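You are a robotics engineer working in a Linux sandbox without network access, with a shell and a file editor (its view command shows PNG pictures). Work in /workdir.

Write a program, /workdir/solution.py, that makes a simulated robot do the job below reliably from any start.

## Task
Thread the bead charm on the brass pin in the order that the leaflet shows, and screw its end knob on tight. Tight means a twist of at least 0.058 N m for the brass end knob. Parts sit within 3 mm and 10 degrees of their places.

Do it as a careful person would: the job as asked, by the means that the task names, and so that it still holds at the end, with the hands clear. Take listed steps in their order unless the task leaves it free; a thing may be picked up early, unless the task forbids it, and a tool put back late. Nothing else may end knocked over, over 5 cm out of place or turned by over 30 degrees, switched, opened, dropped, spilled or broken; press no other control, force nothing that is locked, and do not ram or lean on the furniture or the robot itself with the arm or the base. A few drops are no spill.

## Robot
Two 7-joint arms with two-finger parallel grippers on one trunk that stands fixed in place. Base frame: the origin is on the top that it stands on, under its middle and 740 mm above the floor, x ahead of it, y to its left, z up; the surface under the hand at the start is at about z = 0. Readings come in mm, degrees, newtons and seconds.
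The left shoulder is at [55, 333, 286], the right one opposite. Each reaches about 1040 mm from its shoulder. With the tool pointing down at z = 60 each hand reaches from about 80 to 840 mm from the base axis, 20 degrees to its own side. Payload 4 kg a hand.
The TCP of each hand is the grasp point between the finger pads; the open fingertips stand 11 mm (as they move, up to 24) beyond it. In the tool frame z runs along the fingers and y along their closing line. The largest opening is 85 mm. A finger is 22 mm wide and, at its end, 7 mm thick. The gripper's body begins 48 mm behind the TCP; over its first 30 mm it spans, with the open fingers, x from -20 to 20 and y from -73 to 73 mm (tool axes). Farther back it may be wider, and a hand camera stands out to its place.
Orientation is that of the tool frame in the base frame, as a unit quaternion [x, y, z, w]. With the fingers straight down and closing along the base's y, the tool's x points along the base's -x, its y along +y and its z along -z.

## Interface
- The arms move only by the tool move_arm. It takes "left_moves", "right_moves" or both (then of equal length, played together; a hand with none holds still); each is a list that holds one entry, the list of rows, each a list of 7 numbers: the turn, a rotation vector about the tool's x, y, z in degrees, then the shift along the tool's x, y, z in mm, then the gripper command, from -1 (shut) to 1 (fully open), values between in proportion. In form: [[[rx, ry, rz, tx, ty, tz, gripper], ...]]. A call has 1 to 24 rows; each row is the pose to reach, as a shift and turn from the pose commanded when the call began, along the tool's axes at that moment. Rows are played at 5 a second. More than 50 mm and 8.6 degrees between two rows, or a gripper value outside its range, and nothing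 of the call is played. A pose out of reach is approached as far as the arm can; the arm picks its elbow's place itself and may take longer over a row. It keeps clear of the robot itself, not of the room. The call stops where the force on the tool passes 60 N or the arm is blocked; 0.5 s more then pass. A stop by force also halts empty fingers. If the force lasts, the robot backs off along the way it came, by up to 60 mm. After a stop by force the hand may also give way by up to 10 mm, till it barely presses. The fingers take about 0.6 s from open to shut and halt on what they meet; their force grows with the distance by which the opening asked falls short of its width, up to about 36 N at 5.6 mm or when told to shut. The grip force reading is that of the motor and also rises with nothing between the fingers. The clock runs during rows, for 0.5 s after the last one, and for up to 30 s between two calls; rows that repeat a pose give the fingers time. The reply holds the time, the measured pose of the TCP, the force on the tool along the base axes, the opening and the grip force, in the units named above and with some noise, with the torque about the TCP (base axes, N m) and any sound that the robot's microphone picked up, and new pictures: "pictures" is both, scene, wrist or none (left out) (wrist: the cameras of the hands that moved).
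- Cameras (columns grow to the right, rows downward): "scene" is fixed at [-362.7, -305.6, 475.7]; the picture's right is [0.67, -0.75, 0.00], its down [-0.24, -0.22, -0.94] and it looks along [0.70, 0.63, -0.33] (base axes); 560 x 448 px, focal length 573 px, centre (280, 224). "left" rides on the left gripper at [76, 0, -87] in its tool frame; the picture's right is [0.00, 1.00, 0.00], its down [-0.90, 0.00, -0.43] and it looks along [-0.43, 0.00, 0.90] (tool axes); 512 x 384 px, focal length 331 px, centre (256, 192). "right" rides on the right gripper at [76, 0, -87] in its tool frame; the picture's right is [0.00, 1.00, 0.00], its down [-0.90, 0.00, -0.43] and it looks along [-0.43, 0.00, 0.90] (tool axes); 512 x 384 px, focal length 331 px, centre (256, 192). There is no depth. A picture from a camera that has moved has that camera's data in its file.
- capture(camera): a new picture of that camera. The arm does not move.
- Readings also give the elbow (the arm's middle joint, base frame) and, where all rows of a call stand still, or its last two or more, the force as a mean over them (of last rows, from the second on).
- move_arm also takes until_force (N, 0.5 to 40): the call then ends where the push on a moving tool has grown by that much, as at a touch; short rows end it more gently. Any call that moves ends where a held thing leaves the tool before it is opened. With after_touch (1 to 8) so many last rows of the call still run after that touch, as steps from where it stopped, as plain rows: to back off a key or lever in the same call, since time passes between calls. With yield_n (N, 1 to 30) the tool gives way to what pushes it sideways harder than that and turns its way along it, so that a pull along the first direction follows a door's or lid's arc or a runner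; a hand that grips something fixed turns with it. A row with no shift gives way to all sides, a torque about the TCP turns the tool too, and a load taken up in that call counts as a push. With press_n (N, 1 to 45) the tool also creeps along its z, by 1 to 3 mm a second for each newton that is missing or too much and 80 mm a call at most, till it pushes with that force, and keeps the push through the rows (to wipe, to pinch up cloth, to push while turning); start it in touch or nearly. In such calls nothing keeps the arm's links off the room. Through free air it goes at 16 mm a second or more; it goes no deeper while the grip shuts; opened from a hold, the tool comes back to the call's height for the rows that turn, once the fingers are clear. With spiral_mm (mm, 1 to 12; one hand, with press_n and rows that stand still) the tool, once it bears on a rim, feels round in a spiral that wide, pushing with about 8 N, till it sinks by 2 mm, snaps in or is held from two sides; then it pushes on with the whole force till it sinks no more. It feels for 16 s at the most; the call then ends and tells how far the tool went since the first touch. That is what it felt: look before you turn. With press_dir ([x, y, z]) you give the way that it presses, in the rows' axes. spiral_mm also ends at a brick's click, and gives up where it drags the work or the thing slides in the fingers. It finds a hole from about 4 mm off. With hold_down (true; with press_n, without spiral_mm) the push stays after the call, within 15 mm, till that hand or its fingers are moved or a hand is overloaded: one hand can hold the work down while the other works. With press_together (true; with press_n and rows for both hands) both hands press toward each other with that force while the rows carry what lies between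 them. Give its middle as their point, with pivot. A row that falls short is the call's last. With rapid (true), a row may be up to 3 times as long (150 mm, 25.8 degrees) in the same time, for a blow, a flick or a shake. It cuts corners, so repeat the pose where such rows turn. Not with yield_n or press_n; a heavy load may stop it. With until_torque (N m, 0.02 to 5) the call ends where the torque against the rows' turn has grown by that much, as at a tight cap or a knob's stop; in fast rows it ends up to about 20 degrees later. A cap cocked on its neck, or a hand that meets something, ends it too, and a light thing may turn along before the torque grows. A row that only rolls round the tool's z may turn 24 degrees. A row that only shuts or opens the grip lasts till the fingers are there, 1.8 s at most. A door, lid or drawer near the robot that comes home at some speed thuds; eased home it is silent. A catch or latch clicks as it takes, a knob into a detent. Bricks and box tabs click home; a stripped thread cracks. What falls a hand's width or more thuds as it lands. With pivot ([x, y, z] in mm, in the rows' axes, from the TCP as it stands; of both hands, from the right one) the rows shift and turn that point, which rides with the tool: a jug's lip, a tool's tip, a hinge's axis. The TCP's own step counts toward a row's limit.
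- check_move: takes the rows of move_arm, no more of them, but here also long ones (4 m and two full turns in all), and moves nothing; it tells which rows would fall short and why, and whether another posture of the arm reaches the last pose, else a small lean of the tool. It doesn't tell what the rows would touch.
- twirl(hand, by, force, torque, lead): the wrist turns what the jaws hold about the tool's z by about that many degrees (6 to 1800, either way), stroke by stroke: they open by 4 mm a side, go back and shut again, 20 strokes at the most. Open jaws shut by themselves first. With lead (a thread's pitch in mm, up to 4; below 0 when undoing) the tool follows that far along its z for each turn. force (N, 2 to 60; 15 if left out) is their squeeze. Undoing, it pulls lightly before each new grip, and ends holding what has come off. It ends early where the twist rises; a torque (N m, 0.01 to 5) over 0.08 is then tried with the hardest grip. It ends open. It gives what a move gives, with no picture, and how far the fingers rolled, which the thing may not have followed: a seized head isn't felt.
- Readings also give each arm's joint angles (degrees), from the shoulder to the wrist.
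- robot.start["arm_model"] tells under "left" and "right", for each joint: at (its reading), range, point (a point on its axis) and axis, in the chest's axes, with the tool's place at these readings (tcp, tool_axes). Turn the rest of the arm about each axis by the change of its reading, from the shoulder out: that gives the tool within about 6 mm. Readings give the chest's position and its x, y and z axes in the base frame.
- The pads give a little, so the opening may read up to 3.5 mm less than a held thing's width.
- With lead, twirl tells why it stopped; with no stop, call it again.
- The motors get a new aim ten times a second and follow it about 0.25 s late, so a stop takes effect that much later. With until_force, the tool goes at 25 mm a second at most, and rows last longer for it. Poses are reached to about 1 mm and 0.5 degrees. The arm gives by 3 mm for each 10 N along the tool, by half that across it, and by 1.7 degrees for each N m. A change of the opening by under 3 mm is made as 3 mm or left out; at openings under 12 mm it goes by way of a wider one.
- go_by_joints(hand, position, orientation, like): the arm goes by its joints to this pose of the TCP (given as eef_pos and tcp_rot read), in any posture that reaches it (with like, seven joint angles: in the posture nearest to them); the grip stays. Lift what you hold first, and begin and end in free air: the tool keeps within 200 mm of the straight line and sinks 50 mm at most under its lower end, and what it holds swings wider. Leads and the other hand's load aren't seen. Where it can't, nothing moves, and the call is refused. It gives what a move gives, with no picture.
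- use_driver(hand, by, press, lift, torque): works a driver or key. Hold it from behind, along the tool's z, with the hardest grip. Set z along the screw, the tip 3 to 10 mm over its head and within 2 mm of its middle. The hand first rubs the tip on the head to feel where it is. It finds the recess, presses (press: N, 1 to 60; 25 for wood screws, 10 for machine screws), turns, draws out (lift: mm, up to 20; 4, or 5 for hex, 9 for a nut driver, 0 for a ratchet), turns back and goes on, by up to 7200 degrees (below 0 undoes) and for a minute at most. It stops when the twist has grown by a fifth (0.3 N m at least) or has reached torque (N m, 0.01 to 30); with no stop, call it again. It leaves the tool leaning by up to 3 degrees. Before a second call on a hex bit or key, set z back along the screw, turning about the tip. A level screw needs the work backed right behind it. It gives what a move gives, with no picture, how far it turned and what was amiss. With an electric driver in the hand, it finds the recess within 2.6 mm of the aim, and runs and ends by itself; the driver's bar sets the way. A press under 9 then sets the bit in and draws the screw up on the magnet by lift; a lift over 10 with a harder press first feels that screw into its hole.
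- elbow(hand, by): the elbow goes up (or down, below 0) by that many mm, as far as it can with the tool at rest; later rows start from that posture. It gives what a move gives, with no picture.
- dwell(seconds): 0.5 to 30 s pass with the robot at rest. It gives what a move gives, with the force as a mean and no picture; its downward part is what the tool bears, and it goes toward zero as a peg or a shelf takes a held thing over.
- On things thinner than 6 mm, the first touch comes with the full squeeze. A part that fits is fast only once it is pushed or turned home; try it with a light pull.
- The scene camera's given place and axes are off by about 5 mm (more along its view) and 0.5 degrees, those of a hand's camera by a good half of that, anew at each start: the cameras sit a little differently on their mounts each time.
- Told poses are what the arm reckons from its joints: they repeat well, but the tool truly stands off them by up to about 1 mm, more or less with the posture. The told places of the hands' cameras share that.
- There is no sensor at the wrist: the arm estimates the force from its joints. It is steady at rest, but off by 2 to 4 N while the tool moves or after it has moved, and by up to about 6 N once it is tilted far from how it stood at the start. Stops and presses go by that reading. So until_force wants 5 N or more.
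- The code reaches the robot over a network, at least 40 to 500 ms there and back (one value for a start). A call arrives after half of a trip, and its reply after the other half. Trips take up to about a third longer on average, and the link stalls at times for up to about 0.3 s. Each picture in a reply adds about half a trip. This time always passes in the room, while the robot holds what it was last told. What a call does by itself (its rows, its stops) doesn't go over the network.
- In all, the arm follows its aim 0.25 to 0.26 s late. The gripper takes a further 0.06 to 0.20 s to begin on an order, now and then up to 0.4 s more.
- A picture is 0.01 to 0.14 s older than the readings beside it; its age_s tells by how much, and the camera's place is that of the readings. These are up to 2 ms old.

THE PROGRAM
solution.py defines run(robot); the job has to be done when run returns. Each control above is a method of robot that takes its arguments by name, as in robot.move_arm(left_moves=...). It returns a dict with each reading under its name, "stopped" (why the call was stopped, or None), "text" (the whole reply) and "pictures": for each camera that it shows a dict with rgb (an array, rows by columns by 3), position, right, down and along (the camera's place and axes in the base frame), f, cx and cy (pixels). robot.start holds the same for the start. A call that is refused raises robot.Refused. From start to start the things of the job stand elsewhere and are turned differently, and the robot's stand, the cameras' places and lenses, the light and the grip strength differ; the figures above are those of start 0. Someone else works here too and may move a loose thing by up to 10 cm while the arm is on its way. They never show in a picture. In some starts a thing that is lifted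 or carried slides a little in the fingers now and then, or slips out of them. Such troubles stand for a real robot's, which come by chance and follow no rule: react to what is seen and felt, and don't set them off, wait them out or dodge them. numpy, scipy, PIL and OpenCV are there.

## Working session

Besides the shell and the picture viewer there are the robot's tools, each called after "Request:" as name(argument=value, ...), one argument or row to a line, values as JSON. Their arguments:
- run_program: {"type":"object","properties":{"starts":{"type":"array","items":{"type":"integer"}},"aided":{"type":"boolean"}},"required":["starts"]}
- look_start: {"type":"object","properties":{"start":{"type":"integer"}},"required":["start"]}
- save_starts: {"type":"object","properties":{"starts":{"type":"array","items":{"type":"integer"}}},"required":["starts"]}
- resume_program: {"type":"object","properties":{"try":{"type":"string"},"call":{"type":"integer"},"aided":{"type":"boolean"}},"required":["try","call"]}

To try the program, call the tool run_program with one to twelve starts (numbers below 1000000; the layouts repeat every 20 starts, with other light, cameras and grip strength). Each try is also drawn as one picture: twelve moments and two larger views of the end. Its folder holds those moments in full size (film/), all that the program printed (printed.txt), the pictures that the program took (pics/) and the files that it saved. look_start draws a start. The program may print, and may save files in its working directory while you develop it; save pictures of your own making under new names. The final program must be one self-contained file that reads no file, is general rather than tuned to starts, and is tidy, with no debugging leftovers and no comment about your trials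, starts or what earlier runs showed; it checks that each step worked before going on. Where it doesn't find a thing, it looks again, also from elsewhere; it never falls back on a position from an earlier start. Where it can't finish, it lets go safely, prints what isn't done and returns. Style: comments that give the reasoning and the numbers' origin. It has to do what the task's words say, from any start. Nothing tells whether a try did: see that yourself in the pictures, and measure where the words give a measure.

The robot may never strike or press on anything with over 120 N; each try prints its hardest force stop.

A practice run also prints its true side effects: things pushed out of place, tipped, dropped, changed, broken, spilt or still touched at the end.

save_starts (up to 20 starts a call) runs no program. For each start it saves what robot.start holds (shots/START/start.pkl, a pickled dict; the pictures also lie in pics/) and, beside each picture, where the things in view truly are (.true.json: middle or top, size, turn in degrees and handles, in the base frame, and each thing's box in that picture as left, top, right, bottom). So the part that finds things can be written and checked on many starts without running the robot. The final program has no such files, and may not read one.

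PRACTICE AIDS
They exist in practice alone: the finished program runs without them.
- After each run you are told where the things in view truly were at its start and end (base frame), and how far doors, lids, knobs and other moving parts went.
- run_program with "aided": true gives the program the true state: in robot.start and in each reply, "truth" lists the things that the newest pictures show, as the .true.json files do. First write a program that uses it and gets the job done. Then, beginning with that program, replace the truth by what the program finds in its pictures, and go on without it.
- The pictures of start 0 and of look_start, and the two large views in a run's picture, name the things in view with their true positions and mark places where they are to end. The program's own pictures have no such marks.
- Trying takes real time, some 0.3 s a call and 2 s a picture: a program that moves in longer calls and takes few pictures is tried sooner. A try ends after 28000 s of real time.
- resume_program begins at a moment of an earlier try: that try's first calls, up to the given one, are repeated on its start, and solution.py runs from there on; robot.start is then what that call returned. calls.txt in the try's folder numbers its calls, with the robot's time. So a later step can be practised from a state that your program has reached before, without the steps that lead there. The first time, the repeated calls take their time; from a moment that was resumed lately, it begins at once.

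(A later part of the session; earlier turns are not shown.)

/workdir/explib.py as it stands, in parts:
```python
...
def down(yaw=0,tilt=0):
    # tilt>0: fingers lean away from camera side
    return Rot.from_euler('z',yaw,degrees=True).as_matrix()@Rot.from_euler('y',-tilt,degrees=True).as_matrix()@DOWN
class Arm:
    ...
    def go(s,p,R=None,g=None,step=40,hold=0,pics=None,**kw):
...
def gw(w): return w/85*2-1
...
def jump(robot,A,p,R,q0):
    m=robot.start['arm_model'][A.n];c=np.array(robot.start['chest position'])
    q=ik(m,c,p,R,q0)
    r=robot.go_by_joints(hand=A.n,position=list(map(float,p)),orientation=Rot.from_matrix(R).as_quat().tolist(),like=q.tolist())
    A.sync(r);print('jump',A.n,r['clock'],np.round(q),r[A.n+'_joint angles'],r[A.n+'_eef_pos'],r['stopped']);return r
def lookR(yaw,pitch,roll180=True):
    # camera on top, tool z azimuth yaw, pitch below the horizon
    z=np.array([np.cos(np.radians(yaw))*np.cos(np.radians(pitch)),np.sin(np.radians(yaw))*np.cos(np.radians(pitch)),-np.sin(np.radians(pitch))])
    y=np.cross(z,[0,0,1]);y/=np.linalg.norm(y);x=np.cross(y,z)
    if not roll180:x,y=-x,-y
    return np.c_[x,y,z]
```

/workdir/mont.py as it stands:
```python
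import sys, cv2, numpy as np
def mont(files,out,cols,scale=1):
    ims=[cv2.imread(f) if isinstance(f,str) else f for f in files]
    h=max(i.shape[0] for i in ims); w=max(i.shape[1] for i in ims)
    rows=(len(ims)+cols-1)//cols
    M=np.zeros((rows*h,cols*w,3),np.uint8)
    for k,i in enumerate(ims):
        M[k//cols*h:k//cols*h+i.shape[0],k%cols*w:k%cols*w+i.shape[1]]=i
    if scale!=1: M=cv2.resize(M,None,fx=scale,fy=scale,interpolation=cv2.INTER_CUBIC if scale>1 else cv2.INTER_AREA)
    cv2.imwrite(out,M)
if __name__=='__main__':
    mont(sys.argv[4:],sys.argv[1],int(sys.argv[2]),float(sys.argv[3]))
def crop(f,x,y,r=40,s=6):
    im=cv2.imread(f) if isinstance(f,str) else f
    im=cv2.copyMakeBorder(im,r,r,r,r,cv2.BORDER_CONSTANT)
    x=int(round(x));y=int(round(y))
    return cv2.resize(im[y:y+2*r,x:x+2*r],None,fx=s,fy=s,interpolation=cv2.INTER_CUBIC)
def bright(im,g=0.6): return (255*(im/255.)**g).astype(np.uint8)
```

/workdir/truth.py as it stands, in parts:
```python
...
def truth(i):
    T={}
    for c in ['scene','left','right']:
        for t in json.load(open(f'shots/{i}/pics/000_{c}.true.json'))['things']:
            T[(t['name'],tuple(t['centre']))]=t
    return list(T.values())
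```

Request:
run_program(
  starts=[9],
)

```text
start 9: the program ran to its end; ended at 267 s after 130 calls; force stops 1, the hardest at 60 N; side effects: charm knob is still touched; picture: runs/004_start9/film.png
truly, at the start (base frame, mm): large turquoise bead middle [332.0, 113.0, 8.0], turned -179.0 degrees; large china bead middle [441.0, 188.0, 10.0], turned -75.0 degrees; large agate bead middle [357.0, 397.0, 11.0], turned 110.0 degrees; large walnut bead middle [458.0, 50.0, 9.0], turned -8.0 degrees; large jade bead middle [216.0, 121.0, 10.0], turned -112.0 degrees; large amber bead middle [449.0, 253.0, 9.0], turned -10.0 degrees; large obsidian bead middle [378.0, 123.0, 7.0], turned 63.0 degrees; brass end knob middle [402.0, 211.0, 8.0], turned -99.0 degrees; brass bead pin middle [320.0, 183.0, 86.0], turned -90.0 degrees; large glass bead middle [278.0, 292.0, 21.0], turned -90.0 degrees; bead board middle [330.0, 318.0, 8.0], turned -90.0 degrees; large amethyst bead middle [382.0, 344.0, 19.0], turned -90.0 degrees; large quartz bead middle [278.0, 74.0, 21.0], turned -90.0 degrees; bead board middle [330.0, 48.0, 8.0], turned -90.0 degrees; leaflet middle [591.0, 167.0, 133.0], turned -90.0 degrees; bobbin spindle middle [315.0, -186.0, 47.0], turned -90.0 degrees
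truly, at the end (base frame, mm): large turquoise bead middle [320.0, 183.0, 40.0], turned -178.0 degrees; large china bead middle [320.0, 183.0, 58.0], turned -82.0 degrees; large agate bead middle [357.0, 397.0, 11.0], turned 110.0 degrees; large walnut bead middle [320.0, 183.0, 77.0], turned -17.0 degrees; large jade bead middle [319.0, 183.0, 95.0], turned -119.0 degrees; large amber bead middle [319.0, 183.0, 114.0], turned -14.0 degrees; large obsidian bead middle [318.0, 183.0, 130.0], turned 59.0 degrees; brass end knob middle [318.0, 183.0, 172.0], turned 119.0 degrees; brass bead pin middle [319.0, 183.0, 89.0], turned -91.0 degrees; large quartz bead middle [278.0, 74.0, 21.0], turned -90.0 degrees; bead board middle [330.0, 48.0, 8.0], turned -90.0 degrees; large glass bead middle [278.0, 292.0, 21.0], turned -90.0 degrees; bead board middle [330.0, 318.0, 8.0], turned -90.0 degrees; large amethyst bead middle [382.0, 344.0, 19.0], turned -90.0 degrees; leaflet middle [591.0, 167.0, 133.0], turned -90.0 degrees; bobbin spindle middle [315.0, -186.0, 47.0], turned -90.0 degrees
wrist_force: [-2.0, 0.9, 3.9]
right_torque: [-0.46, 0.28, -0.29]
right_width: 85.1
right_finger_force: 0.1
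right_joint angles: [-14.6, 85.4, -52.4, 131.6, 62.6, -42.8, 42.0]
right_elbow: [463.2, -443.0, 323.9]
the left upper arm leant on something, up to 30 N
chest position: [-0.1, 0.0, 285.6]
chest axes: [[1.0, 0.0, 0.0], [0.0, 1.0, 0.0], [0.0, 0.0, 1.0]]
stops so far: 5, the hardest at 60 N
stopped: the arm was blocked (upper arm on something outside); the commanded pose is now the measured one
fingers rolled: 122.0
strokes: 2
clock: 263.3
left_eef_pos: [319.0, 182.3, 187.4]
left_tcp_rot: [0.433, 0.901, 0.003, 0.001]
left_wrist_force: [1.9, 0.7, -2.3]
left_torque: [-0.08, 0.54, 0.16]
left_width: 15.7
left_finger_force: 18.9
left_joint angles: [-22.9, 18.8, -65.1, 121.3, 22.1, 52.6, 176.5]
left_elbow: [176.1, 388.8, 686.1]
right_eef_pos: [320.1, 99.6, 168.6]
right_tcp_rot: [0.5, 0.502, 0.499, -0.499]
right_wrist_force: [-1.7, 1.3, 3.7]
right_torque: [-0.44, 0.3, -0.23]
right_width: 85.1
right_finger_force: 0.1
right_joint angles: [-14.6, 85.4, -52.4, 131.6, 62.6, -42.8, 42.0]
right_elbow: [463.2, -443.0, 323.9]
the left upper arm leant on something, up to 44 N
chest position: [-0.1, 0.0, 285.6]
chest axes: [[1.0, 0.0, 0.0001], [0.0, 1.0, 0.0002], [-0.0001, -0.0002, 1.0]]
hardest press of base, trunk or arm so far: 37 N
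stops so far: 6, the hardest at 60 N
stopped: the arm was blocked (upper arm on something outside); the commanded pose is now the measured one
fingers rolled: 0.0
strokes: 1
clock: 266.8
left_eef_pos: [319.0, 181.7, 189.1]
left_tcp_rot: [0.439, 0.898, 0.007, 0.004]
left_wrist_force: [-0.2, -0.1, -3.0]
left_torque: [0.17, 0.26, 0.03]
left_width: 15.7
left_finger_force: 19.8
left_joint angles: [-23.3, 18.8, -66.0, 121.2, 22.7, 52.9, 176.4]
left_elbow: [175.9, 390.0, 686.2]
right_eef_pos: [320.1, 99.5, 168.6]
right_tcp_rot: [0.5, 0.502, 0.499, -0.499]
right_wrist_force: [-1.6, 1.3, 3.5]
right_torque: [-0.41, 0.32, -0.22]
right_width: 85.1
right_finger_force: 0.1
right_joint angles: [-14.6, 85.4, -52.4, 131.6, 62.6, -42.8, 42.0]
right_elbow: [463.2, -443.0, 323.9]
the left upper arm leant on something, up to 40 N
chest position: [-0.1, -0.1, 285.6]
chest axes: [[1.0, 0.0, 0.0001], [0.0, 1.0, 0.0004], [-0.0001, -0.0004, 1.0]]
hardest press of base, trunk or arm so far: 37 N
stops so far: 7, the hardest at 60 N
stopped: the arm was blocked (upper arm on something outside); the commanded pose is now the measured one
fingers rolled: 0.0
strokes: 1
```

```bash
cd /workdir; F=runs/004_start9/printed.txt; grep -nE "^[0-9] |stop [^N]|leant|heard|stopped" $F | cut -c1-330 | head -40; grep -nE "^left t" $F | sed -n '20,30p' | cut -c1-260; grep -nE "^left t" $F | tail -3 | cut -c1-260
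```

```text
17:0 None
31:1 None
35:left t 84.2 cmd [358.9 396.2 221.1] at [358.9, 396.2, 221.1] [-0.702, 0.712, -0.001, 0.001] F [0.4, 3.7, 1.0] T [-0.32, 0.28, 0.02] w 35.6 0.1 J [-5.4, 5.7, 8.1, 117.9, -1.0, 56.2, 104.8] stop stopped in row 2 (left hand): the arm was blocked; the commanded pose is now the measured one
36:left t 86.4 cmd [360.9 381.2 200.8] at [360.9, 381.2, 200.8] [-0.699, 0.716, -0.006, 0.001] F [1.1, -0.4, -1.2] T [0.24, 0.38, -0.04] w 35.6 0.1 J [-4.2, 7.3, 6.9, 120.5, -1.8, 51.8, 103.6] stop stopped in row 3 (left hand): the arm was blocked; the commanded pose is now the measured one
37:left t 88.4 cmd [359.6 394.3  45.9] at [359.6, 394.3, 45.9] [-0.698, 0.716, -0.005, 0.001] F [2.7, 0.9, 5.7] T [0.09, 0.54, 0.11] w 5.6 0.1 J [-10.2, 29.0, 3.4, 132.5, -6.6, 18.2, 110.9] stop stopped in row 6 (left hand): the force on the tool passed its limit at 60 N (the readings are from after the stop); the commanded pose
38:left t 90.0 cmd [356.9 395.  151.8] at [356.9, 395.0, 151.8] [-0.697, 0.717, -0.007, 0.004] F [0.2, 0.9, -1.0] T [-0.17, 0.16, 0.08] w 0.0 15.9 J [-8.5, 12.4, 5.4, 126.1, -2.5, 40.8, 107.3] stop stopped in row 4 (left hand): the arm was blocked; the commanded pose is now the measured one
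42:left t 100.0 cmd [320.3 182.7 187.4] at [320.3, 182.7, 187.4] [-0.702, 0.713, -0.004, 0.004] F [0.3, 0.5, 1.1] T [0.09, 0.27, -0.02] w 0.0 10.3 J [20.5, 8.3, -10.2, 122.7, 2.4, 48.5, 58.7] stop stopped in row 8 (left hand): the force on the tool changed by as much as was asked; the commanded pose now lies on the row's line, a
67:left t 119.6 cmd [322.  180.1 187.4] at [322.0, 180.1, 187.4] [-0.702, 0.712, -0.004, 0.004] F [-1.0, -0.4, 1.7] T [0.19, 0.03, 0.02] w 0.0 16.4 J [20.1, 8.7, -11.0, 122.2, 2.6, 48.7, 58.1] stop stopped in row 2 (left hand): the force on the tool changed by as much as was asked; the commanded pose now lies on the row's line, 
69:2 None
83:3 None
97:4 None
111:5 None
125:6 None
136:left t 251.9 cmd [318.5 182.8 186.1] at [318.5, 182.8, 186.1] [0.709, -0.705, -0.001, 0.001] F [0.6, 0.3, 0.1] T [0.03, 0.29, 0.21] w 15.7 19.9 J [14.1, 9.3, -17.2, 122.2, 3.5, 49.2, 56.3] stop stopped in row 15 (left hand): the force on the tool changed by as much as was asked; the commanded pose now lies on the row's line,
158:stopped in row 15 (left hand): the force on the tool changed by as much as was asked; the commanded pose now lies on the row's line, as far along as the tool got
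176:the left upper arm leant on something, up to 30 N
180:stopped: the arm was blocked (upper arm on something outside); the commanded pose is now the measured one
200:the left upper arm leant on something, up to 44 N
205:stopped: the arm was blocked (upper arm on something outside); the commanded pose is now the measured one
225:the left upper arm leant on something, up to 40 N
230:stopped: the arm was blocked (upper arm on something outside); the commanded pose is now the measured one
28:left t 72.0 cmd [320. 183. 175.] at [320.1, 183.5, 174.4] [-0.707, 0.708, 0.001, -0.001] F [0.7, 1.8, -0.7] T [-0.1, 0.18, 0.18] w 16.0 20.4 J [20.7, 10.1, -9.7, 123.5, 2.3, 46.6, 58.3] stop None
29:left t 75.5 cmd [320. 183. 122.] at [320.5, 183.8, 121.8] [-0.707, 0.708, 0.001, -0.001] F [0.8, -1.0, 0.4] T [0.24, 0.33, 0.15] w 16.0 19.5 J [21.6, 16.9, -9.1, 128.4, 4.5, 35.0, 56.1] stop None
30:left t 78.0 cmd [320. 183. 122.] at [320.6, 183.8, 121.9] [-0.707, 0.708, 0.001, -0.001] F [0.9, -1.0, 0.4] T [0.26, 0.35, 0.17] w 35.6 0.1 J [21.6, 16.9, -9.1, 128.4, 4.5, 35.0, 56.1] stop None
32:left t 79.3 cmd [320. 183. 230.] at [319.8, 183.4, 230.0] [0.707, -0.707, 0.001, 0.0] F [0.3, -0.2, -0.7] T [0.14, 0.18, -0.18] w 35.6 0.0 J [19.2, 4.5, -10.6, 117.4, 1.0, 58.0, 59.7] stop None
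34:left t 83.1 cmd [357. 397. 230.] at [356.7, 394.8, 229.9] [-0.703, 0.712, -0.001, -0.002] F [0.7, 0.5, -1.5] T [-0.24, 0.02, -0.08] w 35.6 0.0 J [-5.3, 4.9, 8.1, 116.9, -1.0, 58.4, 104.6] stop None
35:left t 84.2 cmd [358.9 396.2 221.1] at [358.9, 396.2, 221.1] [-0.702, 0.712, -0.001, 0.001] F [0.4, 3.7, 1.0] T [-0.32, 0.28, 0.02] w 35.6 0.1 J [-5.4, 5.7, 8.1, 117.9, -1.0, 56.2, 104.8] stop stopped in row 2 (left hand): the arm was blocked; the commanded
36:left t 86.4 cmd [360.9 381.2 200.8] at [360.9, 381.2, 200.8] [-0.699, 0.716, -0.006, 0.001] F [1.1, -0.4, -1.2] T [0.24, 0.38, -0.04] w 35.6 0.1 J [-4.2, 7.3, 6.9, 120.5, -1.8, 51.8, 103.6] stop stopped in row 3 (left hand): the arm was blocked; the command
37:left t 88.4 cmd [359.6 394.3  45.9] at [359.6, 394.3, 45.9] [-0.698, 0.716, -0.005, 0.001] F [2.7, 0.9, 5.7] T [0.09, 0.54, 0.11] w 5.6 0.1 J [-10.2, 29.0, 3.4, 132.5, -6.6, 18.2, 110.9] stop stopped in row 6 (left hand): the force on the tool passed its li
38:left t 90.0 cmd [356.9 395.  151.8] at [356.9, 395.0, 151.8] [-0.697, 0.717, -0.007, 0.004] F [0.2, 0.9, -1.0] T [-0.17, 0.16, 0.08] w 0.0 15.9 J [-8.5, 12.4, 5.4, 126.1, -2.5, 40.8, 107.3] stop stopped in row 4 (left hand): the arm was blocked; the command
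39:left t 92.7 cmd [320. 183. 205.] at [319.8, 183.9, 204.8] [-0.697, 0.717, -0.007, 0.004] F [-0.4, 0.8, 0.0] T [0.07, 0.2, -0.11] w 0.0 15.9 J [20.0, 6.2, -10.1, 121.1, 1.6, 51.9, 60.6] stop None
41:left t 97.0 cmd [320. 183. 197.] at [319.8, 182.8, 196.8] [-0.697, 0.717, -0.007, 0.004] F [0.8, 1.1, 0.3] T [-0.19, 0.29, 0.15] w 0.0 16.1 J [20.2, 7.1, -10.2, 121.9, 1.9, 50.2, 60.2] stop None
133:left t 244.8 cmd [320. 183. 205.] at [317.8, 183.1, 204.8] [0.708, -0.706, -0.001, 0.0] F [0.9, -0.3, -1.3] T [0.39, 0.34, -0.15] w 15.7 19.4 J [13.8, 7.2, -17.3, 120.2, 2.6, 53.2, 57.3] stop None
135:left t 247.6 cmd [320. 183. 197.] at [318.4, 182.5, 196.7] [0.708, -0.706, -0.001, 0.001] F [-0.1, -0.1, -0.4] T [0.23, 0.14, 0.01] w 15.7 19.9 J [13.9, 8.2, -17.3, 120.9, 3.0, 51.5, 56.9] stop None
136:left t 251.9 cmd [318.5 182.8 186.1] at [318.5, 182.8, 186.1] [0.709, -0.705, -0.001, 0.001] F [0.6, 0.3, 0.1] T [0.03, 0.29, 0.21] w 15.7 19.9 J [14.1, 9.3, -17.2, 122.2, 3.5, 49.2, 56.3] stop stopped in row 15 (left hand): the force on the tool changed b
```

View /workdir/runs/004_start9/film.png

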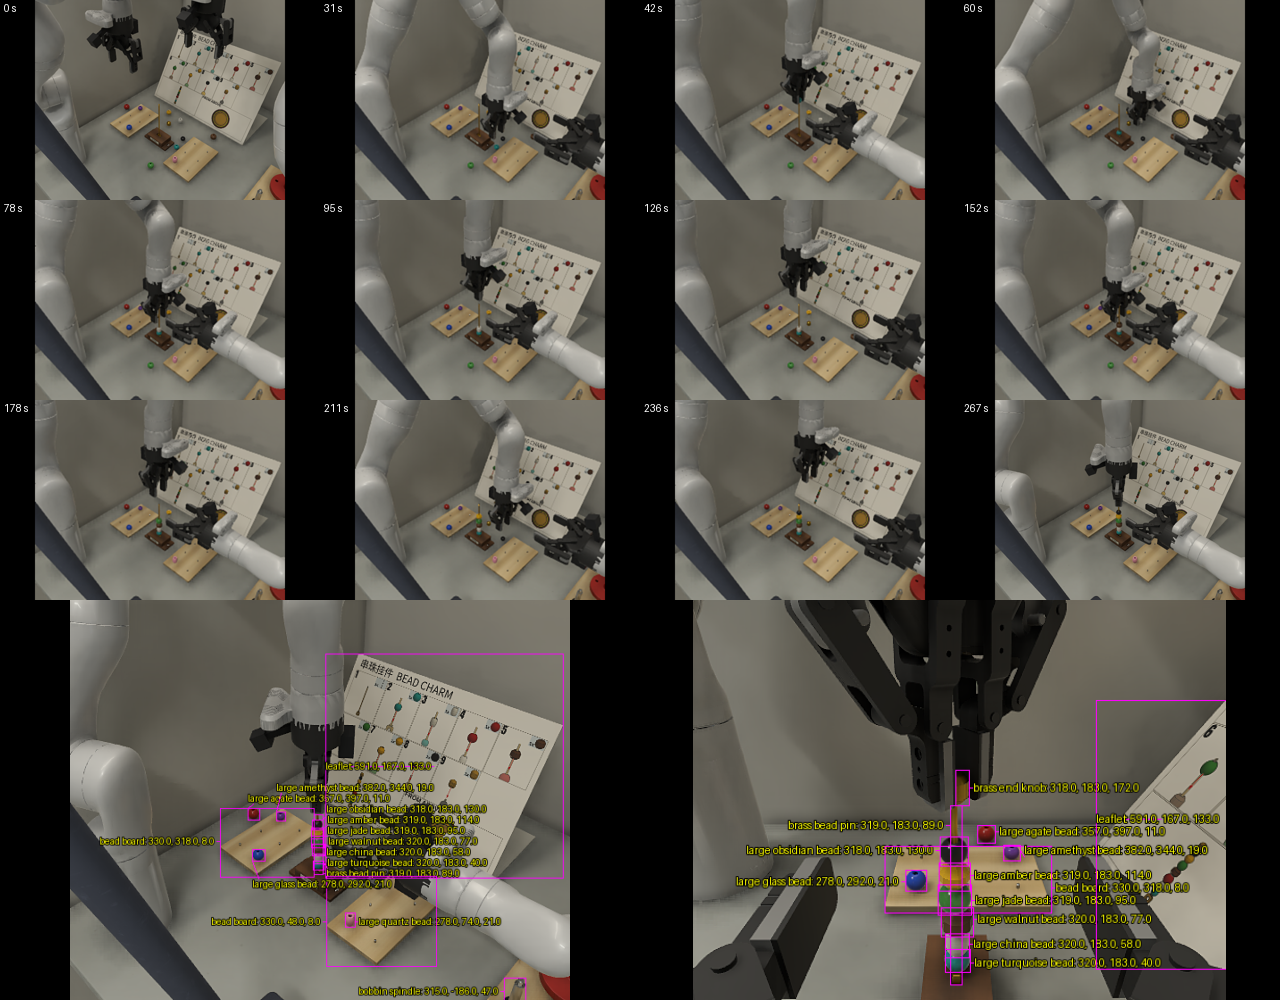

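```bash
cd /workdir; cat > cam.py <<'E'
import json,numpy as np,cv2
def load(f):
    d=json.load(open(f.replace('.png','.json')));d={k:(np.array(v) if isinstance(v,list) else v) for k,v in d.items()}
    d['rgb']=cv2.imread(f)[...,::-1].copy();return d
def proj(c,P):
    d=np.asarray(P,float)-c['position'];z=d@c['along']
    return np.stack([c['cx']+c['f']*(d@c['right'])/z,c['cy']+c['f']*(d@c['down'])/z],-1)
def ray(c,u,v):
    d=c['along']+(u-c['cx'])/c['f']*c['right']+(v-c['cy'])/c['f']*c['down'];return d/np.linalg.norm(d)
def hit(c,u,v,z=0):
    d=ray(c,u,v);return c['position']+d*(z-c['position'][2])/d[2]
def top(c,x0,x1,y0,y1,z=0,s=1):
    X,Y=np.meshgrid(np.arange(x1,x0,-1/s),np.arange(y1,y0,-1/s),indexing='ij')
    uv=proj(c,np.stack([X,Y,X*0+z],-1)).astype(np.float32)
    return cv2.remap(c['rgb'],uv[...,0],uv[...,1],cv2.INTER_LINEAR)
E
python3 - <<'E'
from cam import *;from mont import *;from truth import *
ims=[]
for i in [0,1,2,3,4,5,6,8,9,16,17,18]:
    pin=[t for t in truth(i) if t['name']=='brass bead pin'][0]['centre']
    c=load(f'shots/{i}/pics/000_left.png')
    im=top(c,pin[0]-250,pin[0]+300,pin[1]-20,pin[1]+400)[...,::-1].copy()
    for y in(250,300,350): cv2.line(im,(400-y,0),(400-y,25),(0,0,255),1);cv2.line(im,(400-y,250),(400-y,275),(0,0,255),1)
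    cv2.putText(im,str(i),(300,30),0,0.8,(0,255,255),2)
    ims.append(im)
mont(ims,'v/a.png',6,0.7)
E
```

```text
(no output)
```

View /workdir/v/a.png

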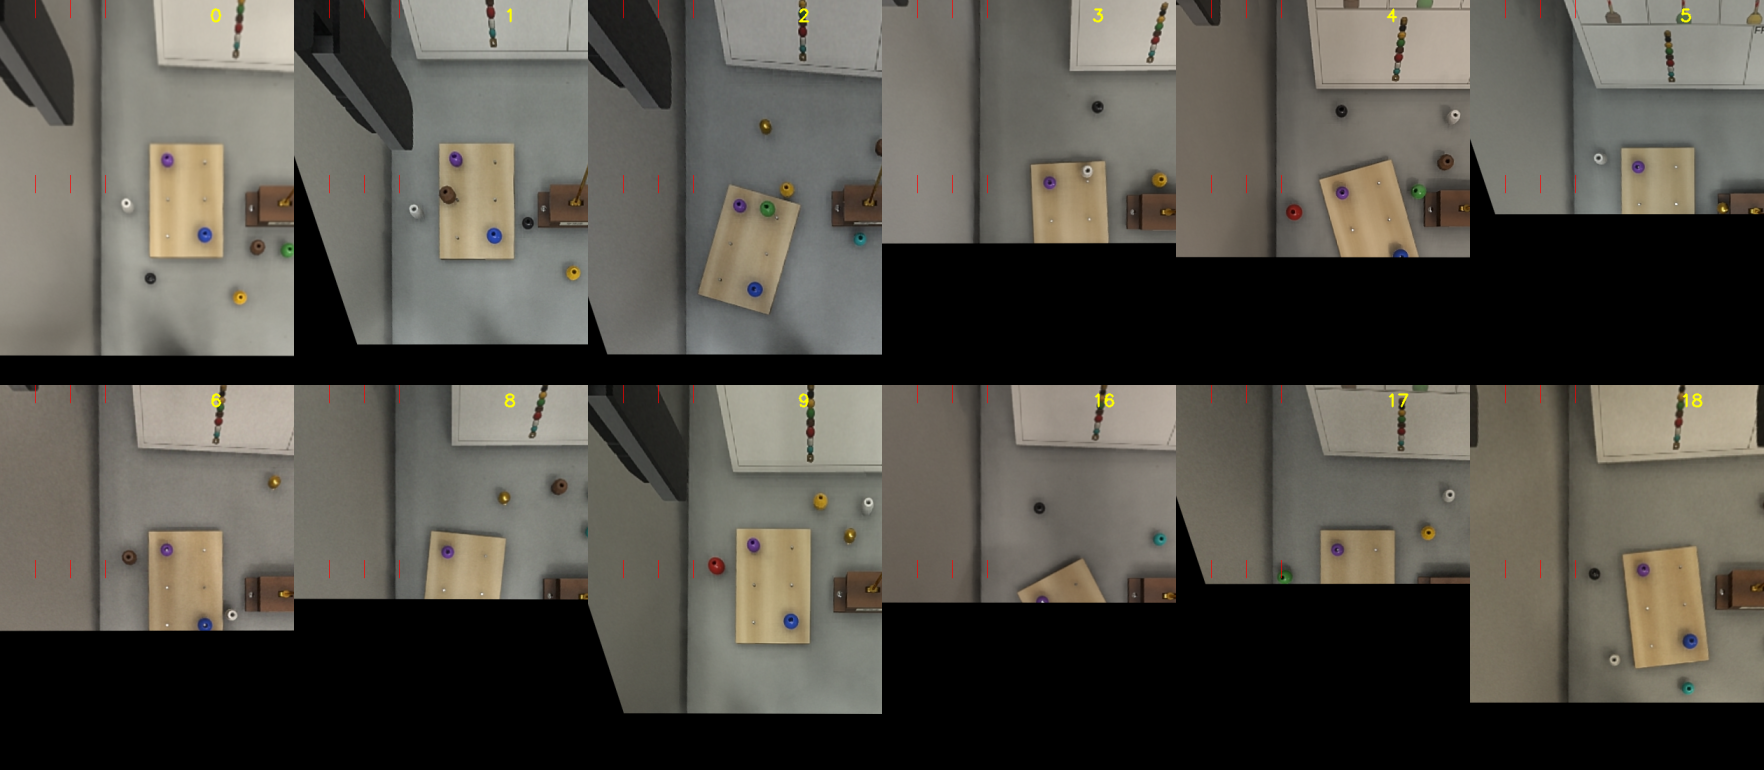

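```bash
cd /workdir; cat explib.py > solution.py; cat >> solution.py <<'E'
def run(robot):
    L=Arm(robot,'left');Rr=Arm(robot,'right')
    Rr.go([330,-250,380],down(0))
    jump(robot,Rr,[340,-100,300],lookR(90,-20),[10,20,0,110,-80,-80,0])
    jump(robot,L,[340,200,280],down(180),[30,10,0,100,0,70,-30])
    for yaw,w in((180,85),(180,30),(90,30),(90,85),(135,0)):
        L.go([340,200,280],down(yaw),g=gw(w),hold=3);robot.capture(camera='right')
    Rr.go([340,-150,330],lookR(90,-20))
    for p,R in [([420,100,230],down(200)),([420,100,100],down(200)),([250,0,230],down(250)),([250,0,100],down(250)),([250,100,230],down(270)),([400,250,230],down(270)),([400,250,230],down(180)),([400,250,230],down(90)),([400,250,230],down(90,25)),([400,380,230],down(90,25))]:
        L.go(p,R)
    r=L.go([400,480,230],down(90,25),until_force=6,step=5);print(r['text'])
    L.go([400,300,230],down(90,25))
    L.go([400,200,230],down(90))
    r=robot.elbow(hand='left',by=-30);print(r['text'])
E
```

```text
(no output)
```

Request:
run_program(
  starts=[9],
)

```text
start 9: the program crashed; ended at 4 s after 2 calls; force stops 0; side effects: none; picture: runs/005_start9/film.png
truly, at the start (base frame, mm): large turquoise bead middle [332.0, 113.0, 8.0], turned -179.0 degrees; large china bead middle [441.0, 188.0, 10.0], turned -75.0 degrees; large agate bead middle [357.0, 397.0, 11.0], turned 110.0 degrees; large walnut bead middle [458.0, 50.0, 9.0], turned -8.0 degrees; large jade bead middle [216.0, 121.0, 10.0], turned -112.0 degrees; large amber bead middle [449.0, 253.0, 9.0], turned -10.0 degrees; large obsidian bead middle [378.0, 123.0, 7.0], turned 63.0 degrees; brass end knob middle [402.0, 211.0, 8.0], turned -99.0 degrees; brass bead pin middle [320.0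, 183.0, 86.0], turned -90.0 degrees; large glass bead middle [278.0, 292.0, 21.0], turned -90.0 degrees; bead board middle [330.0, 318.0, 8.0], turned -90.0 degrees; large amethyst bead middle [382.0, 344.0, 19.0], turned -90.0 degrees; large quartz bead middle [278.0, 74.0, 21.0], turned -90.0 degrees; bead board middle [330.0, 48.0, 8.0], turned -90.0 degrees; leaflet middle [591.0, 167.0, 133.0], turned -90.0 degrees; bobbin spindle middle [315.0, -186.0, 47.0], turned -90.0 degrees
truly, at the end (base frame, mm): large turquoise bead middle [332.0, 113.0, 8.0], turned -179.0 degrees; large china bead middle [441.0, 188.0, 10.0], turned -75.0 degrees; large agate bead middle [357.0, 397.0, 11.0], turned 110.0 degrees; large walnut bead middle [458.0, 50.0, 9.0], turned -8.0 degrees; large jade bead middle [216.0, 121.0, 10.0], turned -112.0 degrees; large amber bead middle [449.0, 253.0, 9.0], turned -10.0 degrees; large obsidian bead middle [378.0, 123.0, 7.0], turned 63.0 degrees; brass end knob middle [402.0, 211.0, 8.0], turned -99.0 degrees; brass bead pin middle [320.0, 183.0, 86.0], turned -90.0 degrees; large glass bead middle [278.0, 292.0, 21.0], turned -90.0 degrees; bead board middle [330.0, 318.0, 8.0], turned -90.0 degrees; large amethyst bead middle [382.0, 344.0, 19.0], turned -90.0 degrees; crank handle middle [315.0, -232.0, 40.0], turned -90.0 degrees; large quartz bead middle [278.0, 74.0, 21.0], turned -90.0 degrees; bare white bobbin middle [315.0, -278.0, 33.0], turned -90.0 degrees; bobbin spindle middle [315.0, -186.0, 47.0], turned -90.0 degrees
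right t 3.2 cmd [ 330. -250.  380.] at [330.7, -249.0, 379.7] [0.001, 1.0, 0.0, 0.0] F [-0.9, 1.0, 0.3] T [-0.12, -0.1, 0.13] w 85.1 0.0 J [29.0, -4.7, 11.4, 97.5, 1.0, 87.0, 162.2] stop None
Traceback (most recent call last):
  File "solution.py", line 64, in run
    jump(robot,Rr,[340,-100,300],lookR(90,-20),[10,20,0,110,-80,-80,0])
    ~~~~^^^^^^^^^^^^^^^^^^^^^^^^^^^^^^^^^^^^^^^^^^^^^^^^^^^^^^^^^^^^^^^
  File "solution.py", line 53, in jump
    r=robot.go_by_joints(hand=A.n,position=list(map(float,p)),orientation=Rot.from_matrix(R).as_quat().tolist(),like=q.tolist())
Refused: it found no way there; nothing moved
```

```bash
cd /workdir; python3 - <<'E'
import re
s=open('solution.py').read()
s=s.replace("jump(robot,Rr,[340,-100,300],lookR(90,-20),[10,20,0,110,-80,-80,0])","jump(robot,Rr,[320,-100,300],lookR(90,10),[0,30,0,110,0,0,0]);Rr.go([340,-20,310],lookR(90,-15))")
s=s.replace("Rr.go([340,-150,330],lookR(90,-20))","Rr.go([340,-200,400],lookR(90,10))")
open('solution.py','w').write(s)
E
```

```text
(no output)
```

Request:
run_program(
  starts=[9],
)

```text
start 9: the program ran to its end; ended at 70 s after 29 calls; force stops 0; side effects: none; picture: runs/006_start9/film.png
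truly, at the start (base frame, mm): large turquoise bead middle [332.0, 113.0, 8.0], turned -179.0 degrees; large china bead middle [441.0, 188.0, 10.0], turned -75.0 degrees; large agate bead middle [357.0, 397.0, 11.0], turned 110.0 degrees; large walnut bead middle [458.0, 50.0, 9.0], turned -8.0 degrees; large jade bead middle [216.0, 121.0, 10.0], turned -112.0 degrees; large amber bead middle [449.0, 253.0, 9.0], turned -10.0 degrees; large obsidian bead middle [378.0, 123.0, 7.0], turned 63.0 degrees; brass end knob middle [402.0, 211.0, 8.0], turned -99.0 degrees; brass bead pin middle [320.0, 183.0, 86.0], turned -90.0 degrees; large glass bead middle [278.0, 292.0, 21.0], turned -90.0 degrees; bead board middle [330.0, 318.0, 8.0], turned -90.0 degrees; large amethyst bead middle [382.0, 344.0, 19.0], turned -90.0 degrees; large quartz bead middle [278.0, 74.0, 21.0], turned -90.0 degrees; bead board middle [330.0, 48.0, 8.0], turned -90.0 degrees; leaflet middle [591.0, 167.0, 133.0], turned -90.0 degrees; bobbin spindle middle [315.0, -186.0, 47.0], turned -90.0 degrees
truly, at the end (base frame, mm): large turquoise bead middle [332.0, 113.0, 8.0], turned -179.0 degrees; large china bead middle [441.0, 188.0, 10.0], turned -75.0 degrees; large agate bead middle [357.0, 397.0, 11.0], turned 110.0 degrees; large walnut bead middle [458.0, 50.0, 9.0], turned -8.0 degrees; large jade bead middle [216.0, 121.0, 10.0], turned -112.0 degrees; large amber bead middle [449.0, 253.0, 9.0], turned -10.0 degrees; large obsidian bead middle [378.0, 123.0, 7.0], turned 63.0 degrees; brass end knob middle [402.0, 211.0, 8.0], turned -99.0 degrees; brass bead pin middle [320.0, 183.0, 86.0], turned -90.0 degrees; leaflet middle [591.0, 167.0, 133.0], turned -90.0 degrees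; large amethyst bead middle [382.0, 344.0, 19.0], turned -90.0 degrees; large glass bead middle [278.0, 292.0, 21.0], turned -90.0 degrees; bead board middle [330.0, 318.0, 8.0], turned -90.0 degrees; large quartz bead middle [278.0, 74.0, 21.0], turned -90.0 degrees; bead board middle [330.0, 48.0, 8.0], turned -90.0 degrees; bobbin spindle middle [315.0, -186.0, 47.0], turned -90.0 degrees
91, -0.69, -0.15, -0.154] F [1.8, 0.6, -1.4] T [-0.14, 0.34, 0.24] w 0.0 16.3 J [33.6, 13.1, 25.1, 114.0, 22.2, 59.8, 68.7] stop None
left t 63.3 cmd [399.9 429.8 230.1] at [399.9, 429.8, 230.1] [0.691, -0.69, -0.15, -0.154] F [0.8, -0.2, -1.1] T [-0.33, 0.1, -0.25] w 0.0 16.2 J [27.4, 12.2, 27.0, 115.3, 23.4, 56.2, 75.4] stop stopped in row 13 (left hand): the force on the tool changed by as much as was asked; the commanded pose now lies on the row's line, as far along as the tool got
clock: 63.3
left_eef_pos: [399.9, 429.8, 230.1]
left_tcp_rot: [0.691, -0.69, -0.15, -0.154]
left_wrist_force: [0.8, -0.2, -1.1]
left_torque: [-0.33, 0.1, -0.25]
left_width: 0.0
left_finger_force: 16.2
left_joint angles: [27.4, 12.2, 27.0, 115.3, 23.4, 56.2, 75.4]
left_elbow: [144.0, 293.0, 695.8]
right_eef_pos: [339.9, -199.3, 400.2]
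right_tcp_rot: [0.544, 0.54, 0.452, -0.455]
right_wrist_force: [-2.5, 2.7, 2.0]
right_torque: [-0.35, 0.15, -0.29]
right_width: 85.1
right_finger_force: 0.1
right_joint angles: [-73.0, 26.4, -54.6, 120.3, 127.4, -83.6, -48.4]
right_elbow: [105.9, -507.1, 665.0]
left joints allow a turn about the tool's z of: [100.0, -350.0]
chest position: [-0.1, 0.0, 285.6]
chest axes: [[1.0, 0.0, 0.0], [0.0, 1.0, 0.0], [0.0, 0.0, 1.0]]
stopped in row 13 (left hand): the force on the tool changed by as much as was asked; the commanded pose now lies on the row's line, as far along as the tool got
left t 65.7 cmd [400. 300. 230.] at [400.8, 300.4, 230.3] [-0.69, 0.69, 0.154, 0.155] F [0.3, 2.5, 0.5] T [-0.46, 0.35, -0.02] w 0.0 16.3 J [40.2, 16.4, 19.1, 109.0, 19.8, 66.2, 58.8] stop None
left t 67.3 cmd [400. 200. 230.] at [400.5, 201.0, 229.6] [-0.705, 0.709, 0.001, 0.002] F [0.2, -0.3, -1.5] T [0.12, 0.19, -0.16] w 0.0 16.1 J [32.0, 12.5, 13.6, 107.8, -3.0, 60.1, 73.1] stop None
clock: 70.2
left_eef_pos: [400.5, 201.1, 229.8]
left_tcp_rot: [-0.705, 0.709, 0.001, 0.002]
left_wrist_force: [0.6, 0.7, -0.4]
left_torque: [0.02, 0.33, 0.0]
left_width: 0.0
left_finger_force: 16.4
left_joint angles: [75.3, 24.5, 75.4, 109.0, -25.7, 66.6, 99.8]
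left_elbow: [115.0, 158.1, 665.9]
right_eef_pos: [339.9, -199.4, 400.2]
right_tcp_rot: [0.544, 0.54, 0.452, -0.455]
right_wrist_force: [-2.4, 2.8, 2.1]
right_torque: [-0.37, 0.14, -0.28]
right_width: 85.1
right_finger_force: 0.1
right_joint angles: [-73.0, 26.4, -54.6, 120.3, 127.4, -83.6, -48.4]
right_elbow: [105.9, -507.1, 665.0]
chest position: [-0.1, 0.0, 285.6]
chest axes: [[1.0, 0.0, 0.0], [0.0, 1.0, 0.0], [0.0, 0.0, 1.0]]
```

```bash
cd /workdir; D=$(ls -d runs/* | tail -1); grep -E "^(jump|left t|right t)|leant" $D/printed.txt | sed -E 's/ T \[[^]]*\]//' | cut -c1-250; tail -22 $D/printed.txt | grep -E "left_j|left_elbow"; python3 mont.py v/a.png 3 1.15 $(ls $D/pics/*right.png | grep -v 000_)
```

```text
right t 2.6 cmd [ 330. -250.  380.] at [329.4, -250.1, 380.1] [0.001, 1.0, 0.001, 0.001] F [-0.8, 0.8, 0.8] w 85.1 0.0 J [29.0, -4.9, 11.5, 97.7, 0.9, 87.1, 162.3] stop None
jump right 13.9 [ -59.   95. -110.  137.   55.   30.   22.] [-59.0, 46.5, -62.5, 137.1, 116.6, -45.5, -29.4] [320.0, -100.3, 299.7] None
right t 15.5 cmd [340. -20. 310.] at [339.8, -19.8, 310.2] [-0.431, -0.43, -0.56, 0.562] F [-3.5, -0.2, 5.0] w 85.1 0.0 J [-40.1, 80.8, -62.9, 135.9, 93.6, -40.9, 9.1] stop None
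jump left 22.5 [ 26.   2.   2. 109.  -0.  68. -25.] [27.5, 2.4, 3.0, 109.3, -0.2, 68.5, -24.5] [340.5, 199.8, 280.2] None
left t 24.1 cmd [340. 200. 280.] at [339.0, 200.0, 280.0] [1.0, -0.003, 0.003, 0.0] F [-0.9, 0.5, -0.2] w 85.1 0.1 J [27.6, 1.8, 2.7, 110.0, 0.1, 67.8, -24.6] stop None
left t 26.5 cmd [340. 200. 280.] at [339.0, 200.0, 280.0] [1.0, -0.003, 0.003, 0.0] F [-0.9, 0.5, -0.2] w 30.8 0.2 J [27.6, 1.8, 2.7, 110.0, 0.1, 67.8, -24.6] stop None
left t 30.7 cmd [340. 200. 280.] at [339.4, 200.7, 279.7] [-0.706, 0.708, -0.002, 0.001] F [0.9, -1.2, -0.9] w 30.8 0.1 J [24.3, 2.0, -0.3, 109.8, 0.0, 67.9, 65.5] stop None
left t 33.1 cmd [340. 200. 280.] at [339.4, 200.7, 279.6] [-0.707, 0.707, -0.002, 0.001] F [0.9, -1.2, -0.9] w 85.1 0.0 J [24.3, 2.1, -0.3, 109.8, 0.0, 67.9, 65.5] stop None
left t 36.0 cmd [340. 200. 280.] at [339.5, 200.8, 279.4] [0.924, -0.384, 0.001, 0.0] F [1.5, -0.1, -1.8] w 0.0 16.8 J [24.9, 2.1, 0.4, 109.8, 0.0, 68.0, 20.6] stop None
right t 38.5 cmd [ 340. -200.  400.] at [339.6, -199.5, 400.0] [0.547, 0.54, 0.451, -0.453] F [-2.5, 2.6, 2.3] w 85.1 0.0 J [-73.3, 26.0, -54.6, 120.4, 127.4, -83.6, -48.6] stop None
left t 41.1 cmd [420. 100. 230.] at [419.5, 100.6, 230.2] [0.985, 0.171, 0.005, 0.001] F [1.7, 0.0, -1.9] w 0.0 16.5 J [36.6, 19.9, 5.4, 97.0, -1.7, 62.8, -50.5] stop None
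left t 42.7 cmd [420. 100. 100.] at [420.5, 99.7, 99.3] [0.985, 0.172, 0.004, 0.0] F [1.2, -0.1, -0.9] w 0.0 16.4 J [35.7, 31.2, 4.4, 107.5, -3.1, 41.0, -49.4] stop None
left t 44.9 cmd [250.   0. 230.] at [248.7, 0.2, 230.0] [0.819, 0.574, 0.005, 0.005] F [1.4, 0.9, -1.4] w 0.0 16.2 J [84.0, 14.9, 29.6, 106.0, -7.8, 60.7, -121.5] stop None
left t 46.5 cmd [250.  -0. 100.] at [250.3, 1.0, 98.5] [0.82, 0.572, 0.003, 0.002] F [1.3, 1.0, -1.4] w 0.0 16.0 J [77.6, 28.1, 23.8, 117.0, -17.3, 38.0, -112.5] stop None
left t 48.2 cmd [250. 100. 230.] at [250.0, 100.7, 229.6] [0.708, 0.706, -0.001, 0.004] F [0.5, 0.0, 0.3] w 0.0 16.2 J [83.3, 3.6, 35.5, 119.0, -2.6, 57.6, -136.3] stop None
left t 50.4 cmd [400. 250. 230.] at [399.8, 250.4, 229.9] [0.708, 0.706, 0.001, 0.001] F [-1.0, -1.6, -0.8] w 0.0 16.1 J [54.6, 13.3, 50.6, 111.3, -11.7, 60.5, -88.7] stop None
left t 53.6 cmd [400. 250. 230.] at [400.1, 250.1, 230.8] [1.0, -0.001, 0.002, 0.001] F [1.8, 2.0, -2.0] w 0.0 16.1 J [39.8, 11.1, 31.9, 110.7, -6.9, 59.8, -4.8] stop None
left t 56.8 cmd [400. 250. 230.] at [399.7, 250.4, 229.9] [-0.705, 0.709, -0.004, 0.003] F [1.4, -0.9, -0.2] w 0.0 15.9 J [29.6, 10.3, 19.5, 110.8, -4.0, 59.0, 82.0] stop None
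left t 58.3 cmd [400. 250. 230.] at [400.4, 249.9, 230.2] [0.691, -0.69, -0.149, -0.154] F [1.1, 0.9, -0.6] w 0.0 16.5 J [47.4, 19.1, 20.7, 105.1, 16.6, 69.1, 55.1] stop None
left t 60.0 cmd [400. 380. 230.] at [399.7, 381.1, 229.8] [0.691, -0.69, -0.15, -0.154] F [1.8, 0.6, -1.4] w 0.0 16.3 J [33.6, 13.1, 25.1, 114.0, 22.2, 59.8, 68.7] stop None
left t 63.3 cmd [399.9 429.8 230.1] at [399.9, 429.8, 230.1] [0.691, -0.69, -0.15, -0.154] F [0.8, -0.2, -1.1] w 0.0 16.2 J [27.4, 12.2, 27.0, 115.3, 23.4, 56.2, 75.4] stop stopped in row 13 (left hand): the force on the tool changed by as much as wa
left t 65.7 cmd [400. 300. 230.] at [400.8, 300.4, 230.3] [-0.69, 0.69, 0.154, 0.155] F [0.3, 2.5, 0.5] w 0.0 16.3 J [40.2, 16.4, 19.1, 109.0, 19.8, 66.2, 58.8] stop None
left t 67.3 cmd [400. 200. 230.] at [400.5, 201.0, 229.6] [-0.705, 0.709, 0.001, 0.002] F [0.2, -0.3, -1.5] w 0.0 16.1 J [32.0, 12.5, 13.6, 107.8, -3.0, 60.1, 73.1] stop None
left_joint angles: [75.3, 24.5, 75.4, 109.0, -25.7, 66.6, 99.8]
left_elbow: [115.0, 158.1, 665.9]
```

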